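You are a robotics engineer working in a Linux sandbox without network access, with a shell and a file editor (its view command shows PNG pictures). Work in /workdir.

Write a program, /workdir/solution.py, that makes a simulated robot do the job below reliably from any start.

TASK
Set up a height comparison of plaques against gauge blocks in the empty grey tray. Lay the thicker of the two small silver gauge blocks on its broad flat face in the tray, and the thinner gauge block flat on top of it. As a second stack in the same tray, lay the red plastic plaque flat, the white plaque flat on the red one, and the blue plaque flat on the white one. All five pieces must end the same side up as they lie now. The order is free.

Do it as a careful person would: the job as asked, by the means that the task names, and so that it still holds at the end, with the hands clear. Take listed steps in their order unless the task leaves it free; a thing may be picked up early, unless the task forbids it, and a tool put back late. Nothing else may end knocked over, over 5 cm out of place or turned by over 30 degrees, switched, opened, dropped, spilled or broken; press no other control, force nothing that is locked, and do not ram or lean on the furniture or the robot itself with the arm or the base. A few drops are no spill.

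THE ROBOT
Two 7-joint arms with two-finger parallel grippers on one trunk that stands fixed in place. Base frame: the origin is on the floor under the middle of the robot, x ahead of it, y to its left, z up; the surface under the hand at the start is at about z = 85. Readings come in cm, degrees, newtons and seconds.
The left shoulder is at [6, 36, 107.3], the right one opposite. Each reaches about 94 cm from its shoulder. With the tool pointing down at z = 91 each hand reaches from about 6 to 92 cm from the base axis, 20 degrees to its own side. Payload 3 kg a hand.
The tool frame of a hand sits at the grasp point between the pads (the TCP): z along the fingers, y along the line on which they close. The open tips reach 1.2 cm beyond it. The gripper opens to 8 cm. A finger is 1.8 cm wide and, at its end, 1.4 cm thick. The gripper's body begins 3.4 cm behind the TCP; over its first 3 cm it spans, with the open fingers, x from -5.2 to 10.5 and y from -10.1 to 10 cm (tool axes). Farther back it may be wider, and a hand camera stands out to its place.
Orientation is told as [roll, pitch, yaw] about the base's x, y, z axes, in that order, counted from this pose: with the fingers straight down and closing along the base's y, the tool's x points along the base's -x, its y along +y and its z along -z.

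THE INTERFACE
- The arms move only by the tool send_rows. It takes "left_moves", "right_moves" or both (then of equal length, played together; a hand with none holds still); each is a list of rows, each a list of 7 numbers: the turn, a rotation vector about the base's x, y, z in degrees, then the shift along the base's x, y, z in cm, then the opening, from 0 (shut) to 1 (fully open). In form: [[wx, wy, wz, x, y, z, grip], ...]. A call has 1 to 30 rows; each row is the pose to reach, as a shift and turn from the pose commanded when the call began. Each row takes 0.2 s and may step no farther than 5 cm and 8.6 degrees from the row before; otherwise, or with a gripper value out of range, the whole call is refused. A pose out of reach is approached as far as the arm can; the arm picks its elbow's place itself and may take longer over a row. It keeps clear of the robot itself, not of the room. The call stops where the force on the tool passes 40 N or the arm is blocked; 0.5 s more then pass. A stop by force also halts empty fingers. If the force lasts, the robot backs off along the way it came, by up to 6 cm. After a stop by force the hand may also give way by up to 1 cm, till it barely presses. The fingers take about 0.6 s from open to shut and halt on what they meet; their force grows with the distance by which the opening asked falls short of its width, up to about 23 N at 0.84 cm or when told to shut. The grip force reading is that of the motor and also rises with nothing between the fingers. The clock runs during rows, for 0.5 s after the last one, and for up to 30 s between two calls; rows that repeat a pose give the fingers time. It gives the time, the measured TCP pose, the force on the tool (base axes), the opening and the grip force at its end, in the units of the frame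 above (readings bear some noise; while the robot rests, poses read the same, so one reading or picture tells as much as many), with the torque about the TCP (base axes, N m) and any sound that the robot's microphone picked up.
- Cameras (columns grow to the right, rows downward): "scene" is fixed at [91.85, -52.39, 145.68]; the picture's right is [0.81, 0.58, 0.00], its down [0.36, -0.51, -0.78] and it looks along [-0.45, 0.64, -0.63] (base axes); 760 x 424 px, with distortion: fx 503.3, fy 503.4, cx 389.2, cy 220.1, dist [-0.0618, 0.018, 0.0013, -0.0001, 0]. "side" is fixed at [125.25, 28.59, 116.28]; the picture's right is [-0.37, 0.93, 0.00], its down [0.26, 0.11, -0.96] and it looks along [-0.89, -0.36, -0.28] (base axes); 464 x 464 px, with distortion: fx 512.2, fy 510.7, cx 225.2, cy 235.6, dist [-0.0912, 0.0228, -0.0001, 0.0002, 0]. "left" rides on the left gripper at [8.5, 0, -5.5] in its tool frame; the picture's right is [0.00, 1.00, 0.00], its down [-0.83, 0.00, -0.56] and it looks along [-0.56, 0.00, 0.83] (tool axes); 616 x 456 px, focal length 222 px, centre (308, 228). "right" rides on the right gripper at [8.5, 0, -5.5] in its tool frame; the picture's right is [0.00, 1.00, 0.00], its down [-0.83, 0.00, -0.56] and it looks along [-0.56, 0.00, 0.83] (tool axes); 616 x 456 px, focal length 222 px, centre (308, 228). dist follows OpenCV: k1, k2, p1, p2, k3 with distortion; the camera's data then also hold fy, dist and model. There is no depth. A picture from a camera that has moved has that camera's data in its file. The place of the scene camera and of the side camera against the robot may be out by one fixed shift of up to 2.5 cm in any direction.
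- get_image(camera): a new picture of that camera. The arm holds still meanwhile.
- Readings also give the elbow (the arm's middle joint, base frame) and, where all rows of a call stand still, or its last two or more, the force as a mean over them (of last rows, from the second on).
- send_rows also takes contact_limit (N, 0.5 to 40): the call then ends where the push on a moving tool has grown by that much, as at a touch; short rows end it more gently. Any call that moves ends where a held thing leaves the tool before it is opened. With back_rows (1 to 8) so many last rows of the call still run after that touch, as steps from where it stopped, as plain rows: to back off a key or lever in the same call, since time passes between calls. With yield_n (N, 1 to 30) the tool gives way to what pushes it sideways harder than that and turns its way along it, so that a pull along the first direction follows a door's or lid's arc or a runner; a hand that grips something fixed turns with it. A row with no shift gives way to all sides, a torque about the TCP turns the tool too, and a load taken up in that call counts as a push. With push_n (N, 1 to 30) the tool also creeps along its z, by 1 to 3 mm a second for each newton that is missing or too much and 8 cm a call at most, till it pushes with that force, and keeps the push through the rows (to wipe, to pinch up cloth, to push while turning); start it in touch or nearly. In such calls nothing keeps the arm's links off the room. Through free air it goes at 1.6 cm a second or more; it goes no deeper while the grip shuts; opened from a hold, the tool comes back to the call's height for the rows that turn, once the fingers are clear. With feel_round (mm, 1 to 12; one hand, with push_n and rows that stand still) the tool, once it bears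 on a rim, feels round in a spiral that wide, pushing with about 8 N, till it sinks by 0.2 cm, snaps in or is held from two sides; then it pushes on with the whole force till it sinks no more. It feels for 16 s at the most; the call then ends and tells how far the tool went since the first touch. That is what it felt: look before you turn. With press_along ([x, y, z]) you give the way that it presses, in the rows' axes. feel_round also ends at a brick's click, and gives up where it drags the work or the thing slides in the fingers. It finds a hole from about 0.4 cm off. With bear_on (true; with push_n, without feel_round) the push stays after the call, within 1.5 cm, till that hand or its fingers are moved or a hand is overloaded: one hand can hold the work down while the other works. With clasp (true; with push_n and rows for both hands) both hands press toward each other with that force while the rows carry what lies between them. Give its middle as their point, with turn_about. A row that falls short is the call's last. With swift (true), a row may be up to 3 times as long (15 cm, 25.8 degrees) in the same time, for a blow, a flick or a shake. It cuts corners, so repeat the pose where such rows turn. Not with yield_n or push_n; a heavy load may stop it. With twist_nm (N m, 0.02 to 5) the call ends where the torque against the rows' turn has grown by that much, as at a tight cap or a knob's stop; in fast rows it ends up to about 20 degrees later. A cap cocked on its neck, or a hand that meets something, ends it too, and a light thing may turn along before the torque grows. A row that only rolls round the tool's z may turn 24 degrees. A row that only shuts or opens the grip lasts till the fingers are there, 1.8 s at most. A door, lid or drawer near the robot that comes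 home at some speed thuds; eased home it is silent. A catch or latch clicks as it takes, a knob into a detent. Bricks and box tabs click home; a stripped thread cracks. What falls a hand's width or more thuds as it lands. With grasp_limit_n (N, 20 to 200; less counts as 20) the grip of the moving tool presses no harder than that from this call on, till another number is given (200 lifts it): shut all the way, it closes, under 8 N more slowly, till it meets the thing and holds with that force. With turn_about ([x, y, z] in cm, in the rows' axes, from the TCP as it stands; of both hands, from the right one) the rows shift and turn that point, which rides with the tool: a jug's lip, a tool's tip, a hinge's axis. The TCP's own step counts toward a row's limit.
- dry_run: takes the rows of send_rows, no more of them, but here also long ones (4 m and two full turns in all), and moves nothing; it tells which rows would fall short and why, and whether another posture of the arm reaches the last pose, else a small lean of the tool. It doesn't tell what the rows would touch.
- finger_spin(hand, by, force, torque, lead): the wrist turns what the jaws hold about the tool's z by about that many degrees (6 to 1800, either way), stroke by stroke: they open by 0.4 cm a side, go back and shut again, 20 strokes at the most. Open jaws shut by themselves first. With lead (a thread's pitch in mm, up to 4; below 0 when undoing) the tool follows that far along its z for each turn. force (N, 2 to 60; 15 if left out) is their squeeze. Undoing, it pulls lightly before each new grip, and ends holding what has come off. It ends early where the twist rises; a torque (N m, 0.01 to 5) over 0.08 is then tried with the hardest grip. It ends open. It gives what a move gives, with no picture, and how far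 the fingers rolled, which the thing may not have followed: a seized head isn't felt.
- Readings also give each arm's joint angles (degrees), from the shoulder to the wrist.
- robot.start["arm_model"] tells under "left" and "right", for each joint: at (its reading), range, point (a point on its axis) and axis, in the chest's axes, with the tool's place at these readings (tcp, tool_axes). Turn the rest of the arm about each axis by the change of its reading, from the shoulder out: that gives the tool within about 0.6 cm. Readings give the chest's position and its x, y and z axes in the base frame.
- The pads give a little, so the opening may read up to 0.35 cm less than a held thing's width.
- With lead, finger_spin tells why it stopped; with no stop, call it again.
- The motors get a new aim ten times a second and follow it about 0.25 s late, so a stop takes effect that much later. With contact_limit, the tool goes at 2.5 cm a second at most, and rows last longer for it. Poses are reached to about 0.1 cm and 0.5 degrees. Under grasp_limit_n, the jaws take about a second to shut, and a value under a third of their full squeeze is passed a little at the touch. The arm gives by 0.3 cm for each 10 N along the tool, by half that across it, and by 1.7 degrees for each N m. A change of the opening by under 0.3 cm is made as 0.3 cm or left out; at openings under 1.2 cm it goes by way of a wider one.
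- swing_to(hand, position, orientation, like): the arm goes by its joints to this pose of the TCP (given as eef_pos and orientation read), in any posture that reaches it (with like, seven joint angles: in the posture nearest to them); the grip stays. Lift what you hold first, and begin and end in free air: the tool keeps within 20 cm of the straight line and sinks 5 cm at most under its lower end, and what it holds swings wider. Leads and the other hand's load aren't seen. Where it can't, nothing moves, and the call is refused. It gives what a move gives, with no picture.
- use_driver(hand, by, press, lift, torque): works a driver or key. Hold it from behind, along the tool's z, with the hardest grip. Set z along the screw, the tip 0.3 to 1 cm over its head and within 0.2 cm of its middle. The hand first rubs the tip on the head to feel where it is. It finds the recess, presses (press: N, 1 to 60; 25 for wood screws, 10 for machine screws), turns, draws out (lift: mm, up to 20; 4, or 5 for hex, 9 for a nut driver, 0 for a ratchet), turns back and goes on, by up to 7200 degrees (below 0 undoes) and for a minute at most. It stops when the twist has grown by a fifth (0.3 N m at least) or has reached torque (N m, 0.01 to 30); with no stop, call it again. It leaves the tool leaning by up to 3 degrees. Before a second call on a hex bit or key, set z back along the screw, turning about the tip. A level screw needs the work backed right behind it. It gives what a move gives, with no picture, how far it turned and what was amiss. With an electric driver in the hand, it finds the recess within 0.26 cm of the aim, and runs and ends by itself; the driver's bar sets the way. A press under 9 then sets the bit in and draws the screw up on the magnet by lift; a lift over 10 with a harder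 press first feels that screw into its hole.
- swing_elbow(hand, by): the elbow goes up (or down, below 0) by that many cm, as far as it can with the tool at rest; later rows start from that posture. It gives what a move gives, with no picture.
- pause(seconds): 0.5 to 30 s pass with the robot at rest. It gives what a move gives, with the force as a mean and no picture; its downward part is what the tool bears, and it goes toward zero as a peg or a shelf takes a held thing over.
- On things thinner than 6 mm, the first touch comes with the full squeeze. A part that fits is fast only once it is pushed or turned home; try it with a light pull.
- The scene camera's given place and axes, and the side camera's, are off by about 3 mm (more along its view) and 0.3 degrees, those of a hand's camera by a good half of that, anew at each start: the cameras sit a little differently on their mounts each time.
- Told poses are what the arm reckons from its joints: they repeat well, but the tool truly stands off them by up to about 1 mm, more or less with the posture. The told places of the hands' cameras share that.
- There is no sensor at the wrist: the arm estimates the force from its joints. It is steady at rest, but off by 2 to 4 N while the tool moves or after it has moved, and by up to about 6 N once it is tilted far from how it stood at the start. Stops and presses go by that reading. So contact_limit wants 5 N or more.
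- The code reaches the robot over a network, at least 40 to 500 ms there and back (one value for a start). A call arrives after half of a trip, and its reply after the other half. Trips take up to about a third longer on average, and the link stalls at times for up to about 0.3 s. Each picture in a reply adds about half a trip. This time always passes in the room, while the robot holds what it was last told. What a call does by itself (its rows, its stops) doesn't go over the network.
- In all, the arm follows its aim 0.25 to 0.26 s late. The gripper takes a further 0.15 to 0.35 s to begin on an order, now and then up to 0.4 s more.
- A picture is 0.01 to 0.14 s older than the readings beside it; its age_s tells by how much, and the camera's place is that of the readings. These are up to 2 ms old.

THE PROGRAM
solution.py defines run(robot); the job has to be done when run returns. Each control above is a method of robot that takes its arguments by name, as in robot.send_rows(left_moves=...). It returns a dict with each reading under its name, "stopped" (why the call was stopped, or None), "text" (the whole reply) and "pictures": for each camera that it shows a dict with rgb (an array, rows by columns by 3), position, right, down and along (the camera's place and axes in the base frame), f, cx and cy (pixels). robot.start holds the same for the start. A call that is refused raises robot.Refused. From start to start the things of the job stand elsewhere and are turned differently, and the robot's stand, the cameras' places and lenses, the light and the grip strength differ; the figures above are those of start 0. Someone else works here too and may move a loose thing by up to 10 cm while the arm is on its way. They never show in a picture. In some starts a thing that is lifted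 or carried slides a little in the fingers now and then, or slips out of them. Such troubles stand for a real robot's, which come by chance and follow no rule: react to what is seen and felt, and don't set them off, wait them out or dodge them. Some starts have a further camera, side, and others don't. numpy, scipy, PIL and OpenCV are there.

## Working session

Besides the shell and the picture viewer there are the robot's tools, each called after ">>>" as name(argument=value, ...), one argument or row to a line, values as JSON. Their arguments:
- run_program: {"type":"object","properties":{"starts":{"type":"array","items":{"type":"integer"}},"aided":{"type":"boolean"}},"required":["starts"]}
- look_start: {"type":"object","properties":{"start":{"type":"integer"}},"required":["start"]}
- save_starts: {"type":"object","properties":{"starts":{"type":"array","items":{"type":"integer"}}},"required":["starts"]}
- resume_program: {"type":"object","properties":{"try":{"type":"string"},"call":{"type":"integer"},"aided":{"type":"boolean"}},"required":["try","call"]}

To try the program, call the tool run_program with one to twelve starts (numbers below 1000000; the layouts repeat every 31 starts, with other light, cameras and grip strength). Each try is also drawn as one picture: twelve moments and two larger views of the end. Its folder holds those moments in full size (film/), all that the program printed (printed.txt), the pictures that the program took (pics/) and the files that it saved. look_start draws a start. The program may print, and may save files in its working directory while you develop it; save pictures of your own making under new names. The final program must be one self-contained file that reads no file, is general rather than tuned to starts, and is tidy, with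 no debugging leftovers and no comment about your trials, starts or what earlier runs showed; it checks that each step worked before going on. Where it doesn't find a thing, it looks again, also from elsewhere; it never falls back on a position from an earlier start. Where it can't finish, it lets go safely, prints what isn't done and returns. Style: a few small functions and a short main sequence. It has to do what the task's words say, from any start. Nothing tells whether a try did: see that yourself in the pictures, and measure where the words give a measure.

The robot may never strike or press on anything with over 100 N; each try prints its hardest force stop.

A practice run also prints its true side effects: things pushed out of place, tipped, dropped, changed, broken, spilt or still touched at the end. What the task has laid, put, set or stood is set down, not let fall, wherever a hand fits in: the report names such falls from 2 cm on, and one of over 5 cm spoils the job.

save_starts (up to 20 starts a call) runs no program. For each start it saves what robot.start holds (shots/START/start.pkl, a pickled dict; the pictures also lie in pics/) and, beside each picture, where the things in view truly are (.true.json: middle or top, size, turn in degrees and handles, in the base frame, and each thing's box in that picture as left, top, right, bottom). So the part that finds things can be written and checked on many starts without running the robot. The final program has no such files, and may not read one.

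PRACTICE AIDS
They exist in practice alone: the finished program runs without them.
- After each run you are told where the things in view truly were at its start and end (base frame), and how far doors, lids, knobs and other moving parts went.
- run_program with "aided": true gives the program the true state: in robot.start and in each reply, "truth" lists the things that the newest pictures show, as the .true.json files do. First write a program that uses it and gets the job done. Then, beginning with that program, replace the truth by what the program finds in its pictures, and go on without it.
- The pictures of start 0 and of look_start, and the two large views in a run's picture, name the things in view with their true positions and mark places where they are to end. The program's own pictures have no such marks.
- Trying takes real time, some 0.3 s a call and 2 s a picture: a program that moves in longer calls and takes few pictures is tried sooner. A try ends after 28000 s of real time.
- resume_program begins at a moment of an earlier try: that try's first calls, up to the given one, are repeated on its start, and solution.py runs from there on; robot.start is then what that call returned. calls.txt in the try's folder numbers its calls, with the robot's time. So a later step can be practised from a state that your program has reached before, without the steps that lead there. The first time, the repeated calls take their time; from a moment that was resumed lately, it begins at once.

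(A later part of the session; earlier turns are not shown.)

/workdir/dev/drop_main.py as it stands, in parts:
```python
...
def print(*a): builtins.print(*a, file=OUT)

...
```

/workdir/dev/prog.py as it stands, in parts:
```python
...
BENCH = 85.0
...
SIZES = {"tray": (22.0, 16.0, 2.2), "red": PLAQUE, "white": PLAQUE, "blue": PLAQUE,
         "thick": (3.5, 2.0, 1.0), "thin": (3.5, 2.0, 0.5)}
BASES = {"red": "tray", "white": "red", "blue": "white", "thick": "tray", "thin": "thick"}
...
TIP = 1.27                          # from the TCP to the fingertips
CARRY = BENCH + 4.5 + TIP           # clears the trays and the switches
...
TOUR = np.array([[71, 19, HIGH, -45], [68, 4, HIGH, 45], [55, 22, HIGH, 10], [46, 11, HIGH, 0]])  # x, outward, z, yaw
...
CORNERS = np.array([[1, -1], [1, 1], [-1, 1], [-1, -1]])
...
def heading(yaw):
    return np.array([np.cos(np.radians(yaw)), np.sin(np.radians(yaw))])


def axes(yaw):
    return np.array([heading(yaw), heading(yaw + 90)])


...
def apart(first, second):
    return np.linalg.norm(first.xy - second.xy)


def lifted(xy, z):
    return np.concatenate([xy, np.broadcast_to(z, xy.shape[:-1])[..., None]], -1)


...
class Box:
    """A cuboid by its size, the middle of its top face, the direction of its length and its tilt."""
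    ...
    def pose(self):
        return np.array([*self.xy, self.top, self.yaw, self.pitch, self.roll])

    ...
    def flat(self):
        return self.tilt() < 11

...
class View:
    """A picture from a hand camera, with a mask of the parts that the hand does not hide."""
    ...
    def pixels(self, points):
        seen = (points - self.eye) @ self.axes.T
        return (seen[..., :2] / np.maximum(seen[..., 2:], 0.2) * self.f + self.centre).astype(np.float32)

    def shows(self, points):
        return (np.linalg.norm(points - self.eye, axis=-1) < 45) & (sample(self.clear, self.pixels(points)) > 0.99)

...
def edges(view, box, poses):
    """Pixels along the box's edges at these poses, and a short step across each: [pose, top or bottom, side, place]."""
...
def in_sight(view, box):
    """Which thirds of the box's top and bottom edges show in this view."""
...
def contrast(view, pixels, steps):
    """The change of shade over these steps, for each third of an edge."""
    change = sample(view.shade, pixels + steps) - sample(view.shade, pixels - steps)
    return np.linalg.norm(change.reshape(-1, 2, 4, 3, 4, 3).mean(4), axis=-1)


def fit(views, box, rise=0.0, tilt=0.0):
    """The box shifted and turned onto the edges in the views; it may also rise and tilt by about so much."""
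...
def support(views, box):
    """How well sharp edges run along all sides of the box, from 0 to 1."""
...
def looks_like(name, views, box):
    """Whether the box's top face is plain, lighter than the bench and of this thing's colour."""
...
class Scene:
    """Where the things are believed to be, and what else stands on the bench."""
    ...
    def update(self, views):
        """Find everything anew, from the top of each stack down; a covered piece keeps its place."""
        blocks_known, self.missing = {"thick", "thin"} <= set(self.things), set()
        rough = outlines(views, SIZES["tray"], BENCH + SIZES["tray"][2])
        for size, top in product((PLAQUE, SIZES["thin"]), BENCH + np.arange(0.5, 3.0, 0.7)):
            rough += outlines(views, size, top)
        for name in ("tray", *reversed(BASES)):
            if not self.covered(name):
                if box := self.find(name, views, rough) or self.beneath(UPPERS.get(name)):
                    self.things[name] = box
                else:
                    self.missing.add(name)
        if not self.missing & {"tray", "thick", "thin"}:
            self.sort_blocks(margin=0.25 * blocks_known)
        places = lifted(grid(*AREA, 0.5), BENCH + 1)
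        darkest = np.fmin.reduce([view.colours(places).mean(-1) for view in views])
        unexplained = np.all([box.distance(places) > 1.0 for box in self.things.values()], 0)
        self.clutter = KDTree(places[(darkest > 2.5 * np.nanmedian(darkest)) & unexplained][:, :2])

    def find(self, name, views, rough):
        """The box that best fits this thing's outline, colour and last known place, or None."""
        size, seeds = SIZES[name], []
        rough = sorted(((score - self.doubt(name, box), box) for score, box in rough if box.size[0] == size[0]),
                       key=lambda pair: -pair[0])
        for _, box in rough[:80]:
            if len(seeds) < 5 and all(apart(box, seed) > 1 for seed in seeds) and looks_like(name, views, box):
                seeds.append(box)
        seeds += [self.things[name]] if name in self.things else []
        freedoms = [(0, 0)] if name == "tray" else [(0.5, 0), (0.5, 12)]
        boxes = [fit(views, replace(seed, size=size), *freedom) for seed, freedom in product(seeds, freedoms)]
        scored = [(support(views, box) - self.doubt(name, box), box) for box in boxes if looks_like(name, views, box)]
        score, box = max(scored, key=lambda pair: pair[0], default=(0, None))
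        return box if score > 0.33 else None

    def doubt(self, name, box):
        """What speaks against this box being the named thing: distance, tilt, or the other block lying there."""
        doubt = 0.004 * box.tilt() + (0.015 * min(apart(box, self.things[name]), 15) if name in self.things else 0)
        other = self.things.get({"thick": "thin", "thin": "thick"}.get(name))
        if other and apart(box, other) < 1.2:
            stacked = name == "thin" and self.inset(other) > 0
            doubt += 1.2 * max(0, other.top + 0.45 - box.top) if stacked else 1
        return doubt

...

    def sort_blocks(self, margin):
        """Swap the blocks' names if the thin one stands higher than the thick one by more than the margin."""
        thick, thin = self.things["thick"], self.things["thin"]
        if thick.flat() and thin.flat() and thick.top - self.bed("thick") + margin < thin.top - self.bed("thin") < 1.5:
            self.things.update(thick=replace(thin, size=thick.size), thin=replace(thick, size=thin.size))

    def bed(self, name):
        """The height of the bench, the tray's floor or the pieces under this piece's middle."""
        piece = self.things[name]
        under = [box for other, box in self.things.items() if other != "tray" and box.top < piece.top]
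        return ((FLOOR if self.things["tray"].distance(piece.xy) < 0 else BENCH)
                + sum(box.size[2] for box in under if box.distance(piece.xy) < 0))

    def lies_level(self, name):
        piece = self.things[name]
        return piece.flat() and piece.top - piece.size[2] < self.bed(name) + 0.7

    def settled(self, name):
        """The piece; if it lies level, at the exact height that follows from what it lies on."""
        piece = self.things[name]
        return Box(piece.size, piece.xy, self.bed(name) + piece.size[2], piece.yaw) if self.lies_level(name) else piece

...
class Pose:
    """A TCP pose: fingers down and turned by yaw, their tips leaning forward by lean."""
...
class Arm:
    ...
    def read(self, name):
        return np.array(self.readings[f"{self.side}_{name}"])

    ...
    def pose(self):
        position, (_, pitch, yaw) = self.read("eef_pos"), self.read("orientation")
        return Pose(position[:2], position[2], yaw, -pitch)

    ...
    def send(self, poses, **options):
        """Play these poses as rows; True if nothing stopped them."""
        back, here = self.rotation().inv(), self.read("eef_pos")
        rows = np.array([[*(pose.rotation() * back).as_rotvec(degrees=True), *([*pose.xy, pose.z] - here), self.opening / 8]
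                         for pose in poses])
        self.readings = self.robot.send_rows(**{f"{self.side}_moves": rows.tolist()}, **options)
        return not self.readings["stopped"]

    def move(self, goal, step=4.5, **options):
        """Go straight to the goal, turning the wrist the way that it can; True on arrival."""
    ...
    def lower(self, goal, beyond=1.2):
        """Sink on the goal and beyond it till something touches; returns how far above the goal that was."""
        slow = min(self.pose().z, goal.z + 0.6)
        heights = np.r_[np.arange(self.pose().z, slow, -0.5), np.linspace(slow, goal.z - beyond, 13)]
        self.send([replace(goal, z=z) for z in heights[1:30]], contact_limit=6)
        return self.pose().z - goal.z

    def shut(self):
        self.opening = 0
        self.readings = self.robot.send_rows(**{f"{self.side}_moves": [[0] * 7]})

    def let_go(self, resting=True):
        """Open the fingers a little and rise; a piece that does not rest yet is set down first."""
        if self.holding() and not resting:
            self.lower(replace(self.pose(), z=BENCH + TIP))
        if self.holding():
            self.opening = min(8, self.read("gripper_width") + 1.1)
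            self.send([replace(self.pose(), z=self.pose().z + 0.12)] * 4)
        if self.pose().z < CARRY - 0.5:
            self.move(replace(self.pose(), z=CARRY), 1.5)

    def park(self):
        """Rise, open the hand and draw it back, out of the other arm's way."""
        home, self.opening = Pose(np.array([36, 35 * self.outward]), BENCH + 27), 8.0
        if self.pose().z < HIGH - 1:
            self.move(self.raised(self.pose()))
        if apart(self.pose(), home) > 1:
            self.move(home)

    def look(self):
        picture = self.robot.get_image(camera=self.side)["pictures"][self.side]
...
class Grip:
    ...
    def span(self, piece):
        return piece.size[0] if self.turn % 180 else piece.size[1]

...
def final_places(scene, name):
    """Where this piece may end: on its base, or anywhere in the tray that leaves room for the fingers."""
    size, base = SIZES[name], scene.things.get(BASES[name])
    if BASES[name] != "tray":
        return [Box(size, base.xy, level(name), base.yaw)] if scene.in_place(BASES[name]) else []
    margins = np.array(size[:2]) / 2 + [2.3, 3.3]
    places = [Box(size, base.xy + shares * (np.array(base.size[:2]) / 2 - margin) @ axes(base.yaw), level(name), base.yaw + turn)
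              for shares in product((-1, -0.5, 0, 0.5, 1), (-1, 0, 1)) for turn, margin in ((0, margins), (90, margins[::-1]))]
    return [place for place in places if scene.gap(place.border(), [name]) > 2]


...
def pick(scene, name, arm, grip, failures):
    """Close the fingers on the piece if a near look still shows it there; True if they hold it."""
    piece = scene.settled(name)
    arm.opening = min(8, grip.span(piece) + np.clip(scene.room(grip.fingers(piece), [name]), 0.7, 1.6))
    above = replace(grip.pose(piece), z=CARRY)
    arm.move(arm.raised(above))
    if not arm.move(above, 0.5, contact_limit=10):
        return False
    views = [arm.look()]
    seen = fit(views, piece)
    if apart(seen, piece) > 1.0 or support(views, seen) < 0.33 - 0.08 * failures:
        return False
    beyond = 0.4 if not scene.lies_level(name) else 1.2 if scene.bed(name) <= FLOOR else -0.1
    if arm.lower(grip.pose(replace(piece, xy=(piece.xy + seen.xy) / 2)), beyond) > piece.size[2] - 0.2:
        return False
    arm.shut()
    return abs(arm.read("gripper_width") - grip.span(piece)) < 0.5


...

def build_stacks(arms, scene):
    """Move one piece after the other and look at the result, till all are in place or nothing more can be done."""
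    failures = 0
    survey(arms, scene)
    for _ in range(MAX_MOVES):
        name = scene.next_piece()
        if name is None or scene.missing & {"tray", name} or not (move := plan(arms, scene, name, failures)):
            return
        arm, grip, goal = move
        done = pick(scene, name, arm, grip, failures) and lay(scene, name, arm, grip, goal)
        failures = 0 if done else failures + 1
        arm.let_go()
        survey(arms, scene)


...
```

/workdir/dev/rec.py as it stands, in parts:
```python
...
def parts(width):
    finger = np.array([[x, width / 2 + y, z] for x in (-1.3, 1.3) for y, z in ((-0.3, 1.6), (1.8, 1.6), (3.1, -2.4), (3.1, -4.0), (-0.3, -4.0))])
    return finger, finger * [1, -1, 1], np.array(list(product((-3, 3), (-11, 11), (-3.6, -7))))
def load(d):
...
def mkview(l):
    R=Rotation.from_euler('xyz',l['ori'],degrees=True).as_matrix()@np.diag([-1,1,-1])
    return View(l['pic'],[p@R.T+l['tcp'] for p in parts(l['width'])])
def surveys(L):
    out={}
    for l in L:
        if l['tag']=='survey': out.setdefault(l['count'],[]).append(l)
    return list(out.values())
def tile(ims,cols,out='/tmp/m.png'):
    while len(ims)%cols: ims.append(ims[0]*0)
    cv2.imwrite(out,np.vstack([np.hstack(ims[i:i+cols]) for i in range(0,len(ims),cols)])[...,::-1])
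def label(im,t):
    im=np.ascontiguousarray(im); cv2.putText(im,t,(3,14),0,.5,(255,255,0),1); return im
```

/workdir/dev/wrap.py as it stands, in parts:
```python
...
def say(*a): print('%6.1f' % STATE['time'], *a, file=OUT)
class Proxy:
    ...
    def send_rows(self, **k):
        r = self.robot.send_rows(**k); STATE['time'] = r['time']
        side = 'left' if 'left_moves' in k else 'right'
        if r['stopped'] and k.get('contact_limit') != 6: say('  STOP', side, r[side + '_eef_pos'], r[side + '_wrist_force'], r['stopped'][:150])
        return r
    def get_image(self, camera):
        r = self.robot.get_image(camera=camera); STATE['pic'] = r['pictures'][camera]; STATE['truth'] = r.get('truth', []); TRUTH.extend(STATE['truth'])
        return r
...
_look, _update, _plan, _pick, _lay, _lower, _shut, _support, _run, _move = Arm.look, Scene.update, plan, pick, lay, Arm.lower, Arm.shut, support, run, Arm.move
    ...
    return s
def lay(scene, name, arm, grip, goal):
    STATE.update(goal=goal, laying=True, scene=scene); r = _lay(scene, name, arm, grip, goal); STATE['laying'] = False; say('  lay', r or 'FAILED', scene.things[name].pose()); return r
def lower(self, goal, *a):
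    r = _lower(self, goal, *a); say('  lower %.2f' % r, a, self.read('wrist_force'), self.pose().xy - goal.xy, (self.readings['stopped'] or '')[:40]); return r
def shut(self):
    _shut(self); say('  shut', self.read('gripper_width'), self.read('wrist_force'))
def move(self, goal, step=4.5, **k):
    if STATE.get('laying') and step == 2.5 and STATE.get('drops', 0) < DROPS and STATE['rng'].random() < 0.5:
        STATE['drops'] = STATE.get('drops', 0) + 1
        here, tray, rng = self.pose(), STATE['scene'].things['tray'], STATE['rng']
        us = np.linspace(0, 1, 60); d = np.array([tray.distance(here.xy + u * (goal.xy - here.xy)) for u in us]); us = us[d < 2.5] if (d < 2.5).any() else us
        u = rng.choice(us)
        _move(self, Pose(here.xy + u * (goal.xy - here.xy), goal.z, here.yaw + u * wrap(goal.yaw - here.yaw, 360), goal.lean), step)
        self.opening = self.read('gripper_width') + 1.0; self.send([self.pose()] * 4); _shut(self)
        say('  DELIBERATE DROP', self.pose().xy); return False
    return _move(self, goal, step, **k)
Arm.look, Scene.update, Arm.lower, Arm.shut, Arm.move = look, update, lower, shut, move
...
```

```bash
cd /workdir/dev && cat prog.py - > ../solution.py <<'EOF'

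def run(robot):
    np.set_printoptions(precision=0, suppress=True)
    arms = [Arm(robot, "left"), Arm(robot, "right")]
    def show(arm, what): print(arm.side, what, '%.0f' % arm.readings['time'], arm.read("joint angles"), arm.read("elbow"), arm.read("eef_pos"), arm.readings['stopped'] or '')
    left = arms[0]; left.opening = 0
    left.lower(replace(left.pose(), z=BENCH + TIP)); left.let_go()
    for arm in arms:
        arm.park(); show(arm, 'parked')
        for k in range(2):
            arm.readings = robot.swing_elbow(hand=arm.side, by=20); show(arm, 'swung')
            if k == 0: print(arm.readings['text'][:200].replace('\n', '|'))
            for x, outward, z, yaw in TOUR:
                arm.move(Pose(np.array([x, outward * arm.outward]), z, yaw * arm.outward)); show(arm, 'tour')
            arm.park(); show(arm, 'parked')
EOF
```

```text
(no output)
```

>>> resume_program(
  try="009_start26",
  call=147,
  aided=true,
)

```text
start 26: the program ran to its end; ended at 382 s after 29 calls; force stops 0; side effects: none; picture: runs/011_start26/film.png
truly, at the start (base frame, cm): gauge block middle [50.3, 9.8, 85.5], turned 98.0 degrees; tested sample tray top [72.7, -8.9, 85.4], turned 98.0 degrees; gauge block middle [46.3, -5.8, 85.2], turned 14.0 degrees; test plaque middle [55.0, -22.4, 85.2], turned -163.0 degrees; test plaque middle [71.2, 14.9, 85.2], turned 96.0 degrees; test plaque middle [57.9, 13.2, 85.2], turned 110.0 degrees; white door switch plunger middle [69.0, -29.7, 88.7], slid to -0.0 (shut 0.0, open 0.8); door switch middle [69.0, -29.7, 86.7], turned -95.0 degrees; second white door switch plunger middle [75.7, -29.8, 88.7], slid to -0.0 (shut 0.0, open 0.8); grey door switch plunger middle [69.1, -35.4, 88.7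], slid to -0.0 (shut 0.0, open 0.8); door switch middle [75.7, -29.8, 86.7], turned -88.0 degrees; door switch middle [69.1, -35.4, 86.7], turned -85.0 degrees; second grey door switch plunger middle [75.4, -35.6, 88.7], slid to -0.0 (shut 0.0, open 0.8); sample tray middle [72.0, -35.8, 86.1], turned -90.0 degrees; door switch middle [75.4, -35.6, 86.7], turned -98.0 degrees; black door switch plunger middle [68.4, -42.0, 88.7], slid to -0.0 (shut 0.0, open 0.8)
truly, at the end (base frame, cm): gauge block middle [50.3, 9.8, 85.5], turned 98.0 degrees; tested sample tray top [72.7, -8.9, 85.4], turned 99.0 degrees; gauge block middle [46.3, -5.8, 85.2], turned 14.0 degrees; test plaque middle [71.0, -13.0, 85.6], turned 98.0 degrees; test plaque middle [70.8, -12.6, 86.1], turned -82.0 degrees; test plaque middle [70.6, -12.7, 86.6], turned 98.0 degrees; abrader power switch middle [48.2, 62.6, 91.1], turned to -7.0 degrees (shut -7.0, open 7.0); life tester preset dial middle [43.9, -71.2, 108.5], turned to 0.0 degrees (shut 0.0, open 120.0); thickness gauge zero button middle [70.1, 43.4, 97.6], slid to -0.0 (shut 0.0, open 0.3); abrader rubs dial middle [46.5, 67.3, 90.9], turned to -0.0 degrees (shut 0.0, open 70.0); grey door switch plunger middle [69.1, -35.4, 88.7], slid to -0.0 (shut 0.0, open 0.8); black door switch plunger middle [68.4, -42.0, 88.7], slid to -0.0 (shut 0.0, open 0.8); white door switch plunger middle [69.0, -29.7, 88.7], slid to -0.0 (shut 0.0, open 0.8); door switch middle [69.1, -35.4, 86.7], turned -85.0 degrees; door switch middle [68.4, -42.0, 86.7], turned -91.0 degrees; abrader supply reel middle [57.6, 69.5, 103.0], turned to 0.0 degrees (shut 0.0, open 360.0)
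truly, parts that move: white door switch plunger slides from 0 (shut) to 8 (open) mm: -0 at the start, -0 to -0 on the way, -0 at the end; second white door switch plunger slides from 0 (shut) to 8 (open) mm: -0 at the start, -0 to -0 on the way, -0 at the end; grey door switch plunger slides from 0 (shut) to 8 (open) mm: -0 at the start, -0 to -0 on the way, -0 at the end; second grey door switch plunger slides from 0 (shut) to 8 (open) mm: -0 at the start, -0 to -0 on the way, -0 at the end; black door switch plunger slides from 0 (shut) to 8 (open) mm: -0 at the start, -0 to -0 on the way, -0 at the end; island bench switches drawer slides from 0 (shut) to 420 (open) mm: 0 at the start, 0 to 0 on the way, 0 at the end; life tester preset dial turns from 0 (shut) to 120 (open) degrees: 0 at the start, 0 to 0 on the way, 0 at the end; thickness gauge zero button slides from 0 (shut) to 3 (open) mm: -0 at the start, -0 to -0 on the way, -0 at the end
6.  35. 112.] 
time: 327.4|left_eef_pos: [35.94, 34.89, 112.04]|left_orientation: [-0.1, -0.1, -0.2]|left_wrist_force: [0.8, 0.7, 0.3]|left_torque: [-0.06, 0.19, 0.05]|left_gripper_width: 7.98|left_grip_force: 0.0|l
left tour 331 [ 12.  23.   2.  92.  -1.  64. -30.] [ 26.  31. 133.] [ 71.  19. 103.] 
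left tour 334 [32. 29. -6. 84.  3. 67. 71.] [ 25.  25. 131.] [ 68.   4. 103.] 
left tour 336 [ 23.  -3.  -7. 129.  -1.  55.  27.] [ 12.  34. 139.] [ 55.  22. 103.] 
left tour 339 [ 30. -10.   1. 137.   1.  53.  32.] [  8.  34. 140.] [ 46.  11. 103.] 
left parked 341 [ 19. -50. -14. 153. -11.  76.  13.] [-11.  44. 134.] [ 36.  35. 112.] 
left swung 342 [ 10. -48.  -6. 153.  -5.  76.   7.] [-12.  40. 134.] [ 36.  35. 112.] 
left tour 344 [ 19.  24.  -5.  92.   2.  65. -32.] [ 26.  30. 133.] [ 71.  19. 103.] 
left tour 348 [ 38.  29. -13.  84.   7.  68.  69.] [ 25.  24. 131.] [ 68.   4. 103.] 
left tour 349 [ 31.  -4. -15. 130.  -1.  54.  26.] [ 12.  35. 139.] [ 55.  22. 103.] 
left tour 351 [ 38. -10.  -5. 136.  -2.  54.  33.] [  9.  35. 140.] [ 46.  11. 103.] 
left parked 353 [ 26. -51. -19. 152. -14.  78.  16.] [-10.  47. 133.] [ 36.  35. 112.] 
right parked 314 [ 42. -57. -31. 152. -26.  82.  28.] [ -8. -54. 130.] [ 36. -35. 112.] 
right swung 354 [ 17. -49. -12. 153.  -9.  76.  11.] [-11. -43. 134.] [ 36. -35. 112.] 
time: 354.5|left_eef_pos: [36.05, 35.06, 111.99]|left_orientation: [-0.2, 0.4, 0.0]|left_wrist_force: [-0.8, 0.1, 0.7]|left_torque: [-0.06, 0.01, 0.02]|left_gripper_width: 7.98|left_grip_force: 0.0|le
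right tour 358 [ 26.  24. -13.  92.   6.  64. -34.] [ 25. -29. 133.] [ 71. -19. 103.] 
right tour 361 [ 45.  31. -23.  84.  12.  68.  65.] [ 24. -22. 131.] [ 68.  -4. 103.] 
right tour 364 [ 41.  -4. -25. 129.  -2.  55.  27.] [ 12. -35. 139.] [ 55. -22. 103.] 
right tour 366 [ 47. -11. -15. 137.  -3.  53.  34.] [  9. -36. 140.] [ 46. -11. 103.] 
right parked 368 [ 33. -53. -24. 152. -20.  79.  22.] [-10. -50. 132.] [ 36. -35. 112.] 
right swung 369 [ 21. -50. -15. 153. -12.  76.  14.] [-11. -45. 134.] [ 36. -35. 112.] 
right tour 372 [ 30.  24. -18.  92.   8.  65. -35.] [ 25. -28. 133.] [ 71. -19. 103.] 
right tour 376 [ 49.  32. -28.  84.  15.  68.  64.] [ 24. -21. 130.] [ 68.  -4. 103.] 
right tour 378 [ 47.  -5. -30. 130.  -3.  54.  28.] [ 12. -36. 139.] [ 55. -22. 103.] 
right tour 380 [ 56. -11. -24. 136.  -6.  54.  37.] [ 10. -37. 140.] [ 46. -11. 103.] 
right parked 382 [ 37. -55. -28. 152. -22.  80.  25.] [ -9. -52. 131.] [ 36. -35. 112.]
```

```bash
cd /workdir/dev && python3 - <<'EOF'
s=open('prog.py').read()
old=s[s.index('''        freedoms = [(0, 0)]'''):s.index('''    def doubt(self''')]
new='''        score, box = self.best_fit(name, views, seeds)
        return self.best_fit(name, views, [box])[1] if score > 0.33 else None

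    def best_fit(self, name, views, seeds):
        """Fit these rough boxes, lying flat and tilted; returns the best one's score and box."""
        size = SIZES[name]
        boxes = [fit(views, Box(size, seed.xy, seed.top, seed.yaw), 0 if name == "tray" else 0.5) for seed in seeds]
        boxes += [fit(views, replace(seed, size=size), 0.5, 12) for seed in seeds if name != "tray"]
        scored = [(support(views, box) - self.doubt(name, box), box) for box in boxes if looks_like(name, views, box)]
        return max(scored, key=lambda pair: pair[0], default=(0, None))

'''
s=s.replace(old,new)
old=s[s.index('''        slow = min(self.pose().z'''):s.index('''    def shut(self''')]
new='''        for _ in range(4):      # the force reading is rough: a touch above the goal has to repeat
            start = self.pose().z
            slow = min(start, goal.z + 0.6)
            heights = np.r_[np.arange(start, slow, -0.5), np.linspace(slow, goal.z - beyond, 13)]
            self.send([replace(goal, z=z) for z in heights[1:30]], contact_limit=6)
            if not goal.z + 0.2 < self.pose().z < start - 0.15:
                break
        return self.pose().z - goal.z

'''
s=s.replace(old,new)
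s=s.replace('''        """Rise, open the hand and draw it back, out of the other arm's way."""''','''        """Rise, open the hand and draw it back, out of the other arm's way and with the elbow up."""''')
s=s.replace('''            self.move(home)
''','''            self.move(home)
            self.readings = self.robot.swing_elbow(hand=self.side, by=20)
''')
open('prog.py','w').write(s)
EOF
cat > rec2.py <<'EOF'
from rec import *
def load2(d):
    L=pickle.load(open(d+'/log.pkl','rb'))
    for l in L: l['pic']['rgb']=cv2.imdecode(l['pic']['rgb'],1)
    return L
def true_blocks(s):
    T={}
    for l in s:
        for t in l.get('truth',[]):
            if t['name']=='gauge block':
                n='thick' if min(t['size'])>.7 else 'thin'; T[n]=Box(SIZES[n],np.array(t['centre'][:2]),t['foot_top_z'][1],t['yaw'])
    return T
EOF
cat > t12.py <<'EOF'
from rec2 import *
for d in sorted(glob.glob('../runs/008*')+glob.glob('../runs/009*'))[int(sys.argv[1])::2]:
    L=load(d) if '008' in d else load2(d); o=[]
    for s in surveys(L)[:3]:
        T=s[-1]['things'] or true_blocks(s); sc=Scene(); V=[mkview(l) for l in s]; sc.update(V)
        a,b=sc.things['thick'],sc.things['thin']
        o.append('%s d%.2f (e%.2f %.2f s%.2f %.2f)'%(sc.missing or '',a.top-b.top,apart(a,T['thick']),apart(b,T['thin']),support(V,a),support(V,b)))
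    print(d[-2:],*o,flush=True)
EOF
(python3 t12.py 0 > /tmp/a0.txt 2>&1 & python3 t12.py 1 > /tmp/a1.txt 2>&1; wait; cat /tmp/a0.txt /tmp/a1.txt)
```

```text
17  d0.34 (e0.23 0.26 s0.75 0.86)  d0.37 (e0.21 0.26 s0.76 0.84)  d0.43 (e0.26 0.27 s0.69 0.87)
22  d0.56 (e0.13 0.17 s0.87 0.87)  d0.35 (e0.12 0.11 s0.87 0.88)  d0.57 (e0.12 0.15 s0.88 0.90)
24  d0.48 (e0.08 0.10 s0.88 0.90)  d0.53 (e0.07 0.09 s0.87 0.90)  d0.53 (e0.05 0.08 s0.89 0.90)
26  d0.64 (e0.40 0.37 s0.75 0.72)  d0.56 (e0.40 0.35 s0.80 0.75)  d0.10 (e0.42 0.23 s0.73 0.66)
18  d0.50 (e0.11 0.14 s0.75 0.90)  d0.54 (e0.05 0.13 s0.76 0.88)  d0.49 (e0.05 0.15 s0.77 0.91)
23  d0.69 (e0.08 0.20 s0.83 0.66)  d0.62 (e0.08 0.14 s0.82 0.72)  d0.69 (e0.10 0.19 s0.80 0.68)
25  d0.39 (e0.14 0.19 s0.80 0.90)  d0.40 (e0.15 0.17 s0.82 0.89)  d0.31 (e0.15 0.23 s0.83 0.88)
28  d0.35 (e0.12 0.21 s0.64 0.69)  d0.27 (e0.13 0.20 s0.62 0.71)  d0.35 (e0.13 0.19 s0.62 0.72)
```

```bash
cd /workdir/dev && cat > t13.py <<'EOF'
from rec2 import *
ims=[]
for d,k in (('../runs/009_start26',2),('../runs/009_start28',1)):
  L=load2(d); s=surveys(L)[k]; T=true_blocks(s); V=[mkview(l) for l in s]
  for n in ('thin','thick'):
    for v in V:
        c=v.pixels(np.array([[*T[n].xy,85.7]]))[0]
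        im=cv2.getRectSubPix(v.rgb,(72,72),tuple(map(float,c))) if v.shows(np.array([[*T[n].xy,85.7]]))[0] else np.zeros((72,72,3))
        ims.append(label(cv2.resize(np.uint8(np.clip(im*1.4,0,255)),None,fx=2.6,fy=2.6,interpolation=cv2.INTER_CUBIC),n))
    for size in ('thin','thick'):
        o=[]
        for top in (85.2,85.5,85.8,86.1,86.4):
            b=fit(V,Box(SIZES[size],T[n].xy,top,T[n].yaw),0.15); o.append('%.2f:%.2f'%(b.top,support(V,b)))
        print(d[-2:],n,'as',size,*o)
tile(ims,8)
EOF
python3 t13.py
```

```text
26 thin as thin 85.56:0.78 85.54:0.79 85.53:0.79 85.67:0.77 85.78:0.75
26 thin as thick 85.54:0.74 85.45:0.74 85.98:0.66 85.94:0.66 85.88:0.66
26 thick as thin 85.74:0.69 85.98:0.68 86.10:0.79 86.10:0.79 86.09:0.78
26 thick as thick 85.76:0.65 86.02:0.78 86.03:0.79 86.03:0.79 86.02:0.79
28 thin as thin 85.36:0.71 85.36:0.71 85.36:0.71 85.50:0.68 85.56:0.59
28 thin as thick 85.41:0.67 85.41:0.67 85.43:0.64 85.63:0.59 85.63:0.60
28 thick as thin 85.69:0.61 85.73:0.59 85.73:0.59 85.73:0.59 85.73:0.59
28 thick as thick 85.58:0.61 85.69:0.59 85.69:0.59 85.69:0.59 85.64:0.61
```

View /tmp/m.png

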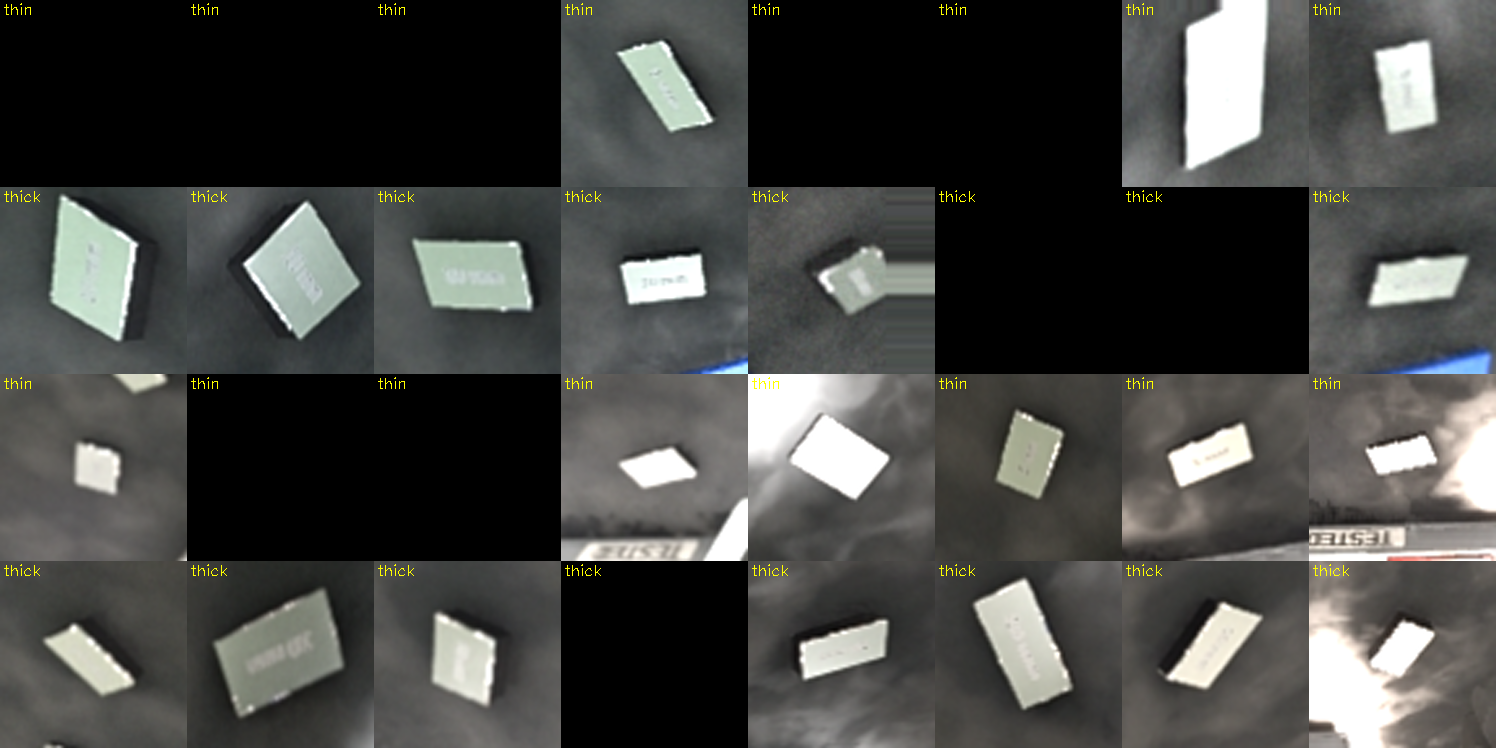

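```bash
cd /workdir/dev && cat > t14.py <<'EOF'
from rec import *
import prog
ims=[]
def support2(views, box):
    found, count = np.zeros(4), np.zeros(4)
    for view in views:
        (pixels, steps), shown = edges(view, box, box.pose()[None]), in_sight(view, box)
        across, along = contrast(view, pixels, steps), contrast(view, pixels, steps[..., ::-1] * [1, -1])
        beside = np.minimum(*(contrast(view, pixels + way * steps, steps) for way in (-2.5, 2.5)))
        sharp = across ** 2 / (across ** 2 + 4 * along ** 2 + 4 * beside ** 2 + 0.05 ** 2)
        found += (sharp[0] * shown).max(0).sum(1)
        count += shown.any(0).sum(1)
    return found,count
for d in sorted(glob.glob('../runs/007*')):
    L=load(d); o=[]
    for l in L:
        if l['tag']!='carried' or l['width']<1 or BASES[l['name']]=='tray': continue
        n=l['name']; held=l['things'][n]; base=l['things'][BASES[n]]
        if apart(held,base)>1: continue
        R=Rotation.from_euler('xyz',l['ori'],degrees=True).as_matrix()@np.diag([-1,1,-1])
        hp=np.vstack([lifted(held.xy+CORNERS*(np.array(held.size[:2])/2+.5)@axes(held.yaw),z) for z in (held.top+.2,held.top-.8)])
        v=View(l['pic'],[p@R.T+l['tcp'] for p in parts(l['width'])]+[hp])
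        b=fit([v],base); f,c=support2([v],b)
        wrong=[]
        for k in range(8):
            w=replace(base,xy=base.xy+heading(k*45+10)*(1.5+k%3)); wf=fit([v],w); wrong.append(support([v],wf) if apart(wf,w)<1 else 0)
        o.append('%s %.2f sh%.1f %s w%.2f'%(n,support([v],b),apart(b,base),c.astype(int),max(wrong)))
        if len(ims)<9:
            im=np.uint8(v.rgb*(0.6+0.4*v.clear[...,None])); cv2.polylines(im,[edges(v,b,b.pose()[None])[0][0,0].reshape(-1,2).astype(np.int32)],True,(0,255,0),1); ims.append(im[60:400,108:508])
    print(d[-2:],'; '.join(o))
tile(ims,3)
EOF
python3 t14.py
```

```text
10 thin 0.21 sh0.3 [0 2 3 2] w0.22; white 0.16 sh0.1 [0 1 3 1] w0.21; blue 0.20 sh0.2 [0 1 3 1] w0.17
11 thin 0.18 sh1.0 [0 2 3 2] w0.16; white 0.08 sh1.0 [3 1 0 1] w0.15; blue 0.09 sh0.5 [3 0 0 0] w0.19
12 thin 0.16 sh0.5 [0 2 3 2] w0.17; white 0.17 sh0.2 [0 1 3 1] w0.00; blue 0.09 sh0.2 [0 0 3 0] w0.00
14 thin 0.14 sh0.8 [0 2 3 2] w0.15; white 0.20 sh0.2 [0 1 3 1] w0.13; blue 0.15 sh0.1 [0 0 3 1] w0.10
15 thin 0.24 sh0.6 [0 2 3 2] w0.26; white 0.17 sh0.9 [0 2 3 2] w0.07; blue 0.19 sh0.4 [3 1 0 1] w0.21
16 thin 0.19 sh0.4 [3 2 0 2] w0.21; white 0.20 sh0.3 [0 1 3 1] w0.00; blue 0.15 sh0.1 [3 0 0 1] w0.00
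t3 thin 0.19 sh0.8 [0 1 3 1] w0.18; white 0.15 sh1.1 [3 1 0 1] w0.18; blue 0.09 sh0.1 [0 0 3 0] w0.17
t4 thin 0.20 sh0.1 [0 1 3 1] w0.16; white 0.18 sh0.2 [3 1 0 1] w0.13; blue 0.17 sh0.1 [0 1 3 1] w0.13
t7 thin 0.20 sh0.5 [3 2 0 2] w0.15; blue 0.09 sh0.1 [0 0 3 0] w0.11
t9 thin 0.19 sh0.3 [0 2 3 1] w0.16; white 0.16 sh0.1 [3 1 0 1] w0.16; blue 0.21 sh0.1 [0 1 3 1] w0.11
```

View /tmp/m.png

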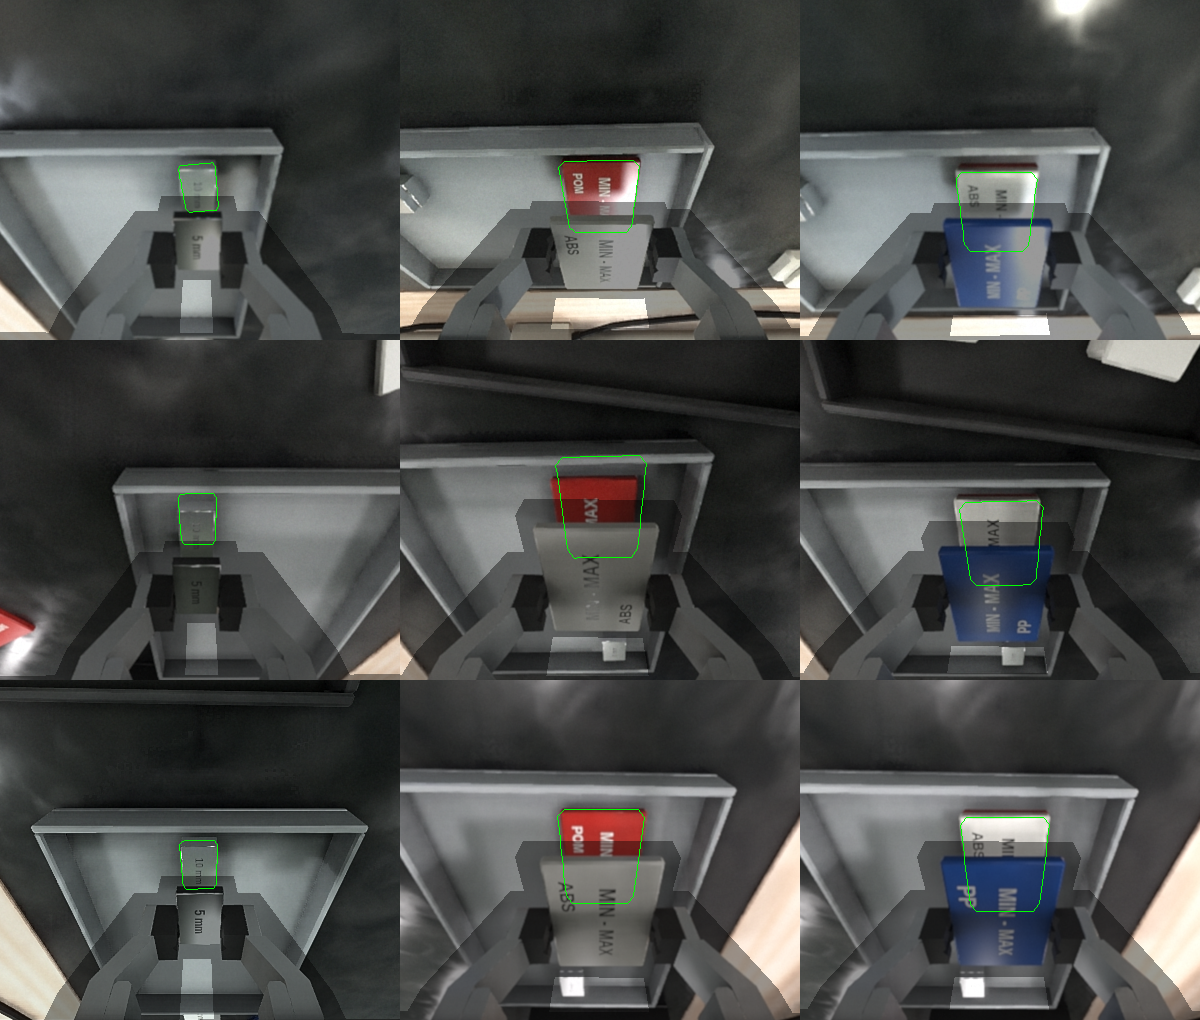

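```bash
cd /workdir/runs && grep -H "MOVED" 00[4-7]*/log.txt 00[4-7]*/printed.txt 2>/dev/null | cut -c1-150; cd ../dev; cat > t15.py <<'EOF'
from rec import *
for d in sorted(glob.glob('../runs/00[5678]*')):
    try: L=pickle.load(open(d+'/log.pkl','rb'))
    except Exception as e: continue
    prev=None; o=[]
    for l in L:
        T=l['things']
        if prev:
            for k in T:
                if k in prev and 0.4<np.linalg.norm(T[k]['xy']-prev[k]['xy'])<11 and abs(T[k]['top']-prev[k]['top'])<0.1: o.append('%s@%s/%s %.1f'%(k,l['tag'],l['name'],np.linalg.norm(T[k]['xy']-prev[k]['xy'])))
        prev=T
    print(d[8:],o)
EOF
python3 t15.py
```

```text
006_start1/log.txt:MOVED2 thin [56.9 -8.9] [47.6 -7.4]
006_start6/log.txt:MOVED2 thin [ 53.1 -14.2] [ 57.7 -18.1]
006_start6/log.txt:MOVED thin [ 57.7 -18.1] [ 59.1 -19.3]
006_start8/log.txt:MOVED2 white [74.1 28.6] [73.  34.2]
006_start8/log.txt:MOVED white [73.  34.2] [72.5 36.6]
007_start10/log.txt:MOVED2 thick [57.3 -1.5] [56.  -0.8]
007_start10/log.txt:MOVED thick [56.  -0.8] [50.7  2.2]
007_start11/log.txt:MOVED2 red [ 57.8 -17.6] [ 56.4 -10.5]
007_start12/log.txt:MOVED2 thin [45.5 -5.9] [47.6 -0.5]
007_start3/log.txt:MOVED2 thin [59.5 -3.4] [52.7 -4.5]
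007_start4/log.txt:MOVED2 white [56.  -0.1] [56.4  5.7]
007_start4/log.txt:MOVED white [56.4  5.7] [56.5  6.8]
005_start0 ['thin@missed/thin 9.0']
005_start20 ['thick@carried/thick 9.6']
005_start21 []
005_start5 []
006_start1 ['thin@near/thin 9.4', 'white@laid/blue 0.5']
006_start13 []
006_start19 []
006_start2 []
006_start27 []
006_start30 []
006_start6 ['thin@near/thin 6.0', 'thin@hover/thin 1.8']
006_start8 ['white@near/white 5.7', 'white@hover/white 2.5']
007_start10 ['thick@near/thick 1.5', 'thick@hover/thick 6.1']
007_start11 ['red@near/red 7.2']
007_start12 ['thin@near/thin 5.8']
007_start14 ['thick@carried/thick 5.3', 'thin@carried/thin 3.3']
007_start15 []
007_start16 []
007_start3 ['thin@carried/thin 3.7', 'thin@near/thin 6.9']
007_start4 ['white@near/white 5.8', 'white@hover/white 1.1']
007_start7 ['thick@missed/white 0.6', 'tray@missed/white 0.7', 'thin@missed/white 0.5', 'red@missed/white 0.5', 'white@missed/white 0.5', 'tray@missed/white 0.4']
007_start9 []
008_start17 []
008_start18 []
008_start22 []
008_start23 ['blue@near/blue 7.2']
008_start24 []
008_start25 []
```

```bash
cd /workdir/dev && python3 - <<'EOF'
s=open('prog.py').read()
old=s[s.index('''    def best_fit(self'''):s.index('''    def doubt(self''')]
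new='''    def best_fit(self, name, views, seeds):
        """Fit these rough boxes, lying flat and tilted; returns the best one's score and box."""
        size = SIZES["thin" if name == "thick" else name]       # one model for both blocks, so that their heights compare
        boxes = [fit(views, Box(size, seed.xy, seed.top, seed.yaw), 0 if name == "tray" else 0.5) for seed in seeds]
        boxes += [fit(views, replace(seed, size=size), 0.5, 12) for seed in seeds if name != "tray"]
        scored = [(support(views, box) - self.doubt(name, box), replace(box, size=SIZES[name]))
                  for box in boxes if looks_like(name, views, box)]
        return max(scored, key=lambda pair: pair[0], default=(0, None))

'''
s=s.replace(old,new)
s=s.replace('''        if not self.missing & {"tray", "thick", "thin"}:
            self.sort_blocks(margin=0.25 * blocks_known)
''','''        if not self.missing & {"tray", "thick", "thin"} and self.blocks_mixed_up(margin=0.25 * blocks_known):
            self.swap_blocks()
''')
old=s[s.index('''    def sort_blocks(self'''):s.index('''    def bed(self''')]
new='''    def blocks_mixed_up(self, margin):
        """Whether the block taken for the thin one looks thicker than the other by more than the margin."""
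        thick, thin = (self.things[name].top - self.bed(name) for name in ("thick", "thin"))
        return self.things["thick"].flat() and self.things["thin"].flat() and thick + margin < thin < 1.5

    def swap_blocks(self):
        thick, thin = self.things["thick"], self.things["thin"]
        self.things.update(thick=replace(thin, size=thick.size), thin=replace(thick, size=thin.size))

'''
s=s.replace(old,new)
s=s.replace("margins = np.array(size[:2]) / 2 + [2.3, 3.3]","margins = np.array(size[:2]) / 2 + [3.0, 3.3]")
old=s[s.index('def lay(scene'):s.index('def build_stacks')]
new='''def lay(scene, name, arm, grip, goal):
    """Lay the held piece at the goal, or put it back if it touches at the wrong height there; True at the goal."""
    height = arm.carry(grip.pose(goal))
    fits = -0.35 < height < 0.7 if scene.lies_level(name) else height < 2
    place, resting = goal, fits
    if not fits and arm.shut() > 1:
        place = scene.settled(name)
        resting = arm.carry(grip.pose(place)) < 2
    scene.things[name] = replace(place, xy=place.xy + arm.pose().xy - grip.pose(place).xy)
    arm.let_go(resting)
    if name == "thin" and -0.8 < height <= -0.35:       # the lower block is too thin
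        scene.swap_blocks()
    return fits


'''
s=s.replace(old,new)
old=s[s.index('    def shut(self'):s.index('    def let_go')]
new='''    def carry(self, goal):
        """Lift, move over the goal and lower; returns how far above it the touch was, or inf if it did not get there."""
        arrived = self.move(replace(self.pose(), z=CARRY), 1.5) and self.move(replace(goal, z=CARRY), 2.5)
        return self.lower(goal) if arrived else np.inf

    def shut(self):
        """Close the fingers; returns the width at which they halt."""
        self.opening = 0
        self.readings = self.robot.send_rows(**{f"{self.side}_moves": [[0] * 7]})
        return self.read("gripper_width")

'''
s=s.replace(old,new)
s=s.replace('''    arm.shut()
    return abs(arm.read("gripper_width") - grip.span(piece)) < 0.5''','''    return abs(arm.shut() - grip.span(piece)) < 0.5''')
open('prog.py','w').write(s)
w=open('wrap.py').read()
w=w.replace("_shut(self); say('  shut', self.read('gripper_width'), self.read('wrist_force'))","r = _shut(self); say('  shut', r, self.read('wrist_force')); return r")
w=w.replace("""        if r['stopped'] and""","""        if 'out of reach' in r['text'] : say('  REACH', side, r[side + '_eef_pos'], [t for t in r['text'].split('\\n') if 'out of reach' in t][0][-110:])
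        if r['stopped'] and""")
w=w.replace("""    def get_image(self""","""    def swing_elbow(self, **k): return self.robot.swing_elbow(**k)
    def get_image(self""")
open('wrap.py','w').write(w)
EOF
python3 t11.py | cut -c1-130; (python3 t12.py 0 > /tmp/a0.txt 2>&1 & python3 t12.py 1 > /tmp/a1.txt 2>&1; wait; cat /tmp/a0.txt /tmp/a1.txt)
```

```text
0 0.6s  red:r(71,-6) white:l blue:l thick:r/o0.5(76,-11) thin:r/o0.5 OK 
1 0.9s  red:r(71,-15) white:r/o2.0 blue:r thick:r(77,-10) thin:r OK 
2 0.8s  red:l/o1.1(79,5) white:l/o1.1 blue:l/o1.1 thick:r(78,-5) thin:r OK 
3 0.6s  red:r(76,-4) white:l/o2.0 blue:r thick:l(75,3) thin:l OK 
4 0.7s  red:l(70,-3) white:l blue:l thick:r/o0.5(76,-7) thin:r/o0.5 OK 
5 1.0s  red:r(79,-14) white:l>RELAY white:r blue:r thick:r(79,-22) thin:r OK [85.0, 40.0]
6 1.1s  red:r(77,-11) white:l>RELAY white:r blue:r thick:r(76,-19) thin:r OK 
7 0.5s  red:l(71,-1) white:l blue:l thick:l(68,-9) thin:l OK 
8 0.6s  red:l(78,8) white:l blue:l thick:r/o0.5(76,-0) thin:r/o0.5 OK 
9 0.8s  red:r(73,-7) white:l/o2.0 blue:l/o2.0 thick:r(72,-15) thin:r OK 
10 0.9s  red:r(79,-13) white:l/o1.1>RELAY white:r blue:r/o2.0 thick:r(78,-4) thin:r OK [85.0, 40.0]
11 0.9s  red:r(77,-6) white:l/o2.0/l7 blue:r/o1.1 thick:r(77,-13) thin:r OK [85.0, 40.0]
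12 0.4s  red:l(70,3) white:l blue:l thick:l(76,6) thin:l OK 
13 0.6s  red:l(68,-8) white:l blue:l thick:r(68,-14) thin:r OK 
14 0.5s  red:l(65,-5) white:l/len blue:l thick:r(66,-14) thin:r OK 
15 0.7s  red:r(73,-4) white:l/o1.1 blue:l/o1.1 thick:r/o0.5(79,-9) thin:r/o-0.5 OK [80.0, 40.0]
16 1.0s  red:r(76,-11) white:l>RELAY white:r blue:r/o1.1 thick:r(75,-19) thin:r OK [85.0, 40.0]
17 1.0s  red:r(70,-13) white:r/o1.1 blue:l/o2.0 thick:r(77,-10) thin:r OK [80.0, 45.0]
18 0.4s  red:l(66,-5) white:l blue:l thick:l(66,-11) thin:l OK 
19 0.6s  red:r(74,-5) white:l/o1.1 blue:l/o1.1 thick:r/len(76,-12) thin:r OK [75.0, 40.0]
20 1.0s  red:l/o2.0(81,4) white:l/o1.1/l7 blue:l/o2.0 thick:r/o1.0(81,-8) thin:r/o1.0 OK 
21 0.7s  red:r(73,-10) white:l>RELAY white:r blue:r thick:r/o0.5(76,-16) thin:r/o0.5 OK 
22 0.8s  red:r(79,-10) white:l/o1.1>RELAY white:r blue:l>RELAY blue:r thick:r(78,-19) thin:r OK 
23 0.5s  red:l(70,3) white:l blue:l thick:l(70,-5) thin:l OK [80.0, 50.0]
24 0.7s  red:r(73,-15) white:r blue:r thick:r(79,-14) thin:r OK 
25 0.5s  red:l(70,-4) white:l blue:l thick:r/o0.5(73,-10) thin:r/o0.5 OK 
26 0.5s  red:l(70,-5) white:l blue:l thick:r(69,-13) thin:r OK 
27 0.8s  red:l/o2.0(80,5) white:l/o2.0 blue:l/o2.0 thick:r(79,-7) thin:r OK 
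28 1.0s  red:r(74,-11) white:l>RELAY white:r blue:r thick:r(73,-19) thin:r OK 
29 0.5s  red:l(73,-1) white:l blue:l thick:l(73,7) thin:l OK 
30 0.7s  red:r(79,-13) white:l>RELAY white:r blue:r thick:r(78,-21) thin:r OK [85.0, 40.0]
17  d0.44 (e0.28 0.26 s0.72 0.86)  d0.42 (e0.26 0.26 s0.73 0.84)  d0.42 (e0.28 0.27 s0.68 0.87)
22  d0.56 (e0.13 0.09 s0.87 0.87)  d0.46 (e0.13 0.11 s0.86 0.88)  d0.53 (e0.12 0.09 s0.88 0.90)
24  d0.47 (e0.08 0.06 s0.88 0.90)  d0.43 (e0.07 0.08 s0.87 0.89)  d0.44 (e0.05 0.07 s0.89 0.89)
26  d0.54 (e0.40 0.35 s0.75 0.77)  d0.51 (e0.40 0.35 s0.80 0.80)  d0.55 (e0.42 0.34 s0.73 0.79)
18  d0.66 (e0.10 0.14 s0.75 0.90)  d0.61 (e0.05 0.13 s0.82 0.88)  d0.61 (e0.06 0.15 s0.78 0.91)
23  d0.64 (e0.08 0.21 s0.83 0.68)  d0.57 (e0.08 0.14 s0.82 0.77)  d0.62 (e0.10 0.25 s0.80 0.66)
25  d0.48 (e0.13 0.19 s0.78 0.90)  d0.48 (e0.14 0.17 s0.82 0.89)  d0.43 (e0.11 0.23 s0.75 0.88)
28  d0.38 (e0.14 0.21 s0.65 0.69)  d0.34 (e0.16 0.20 s0.61 0.71)  d0.38 (e0.16 0.19 s0.64 0.72)
```

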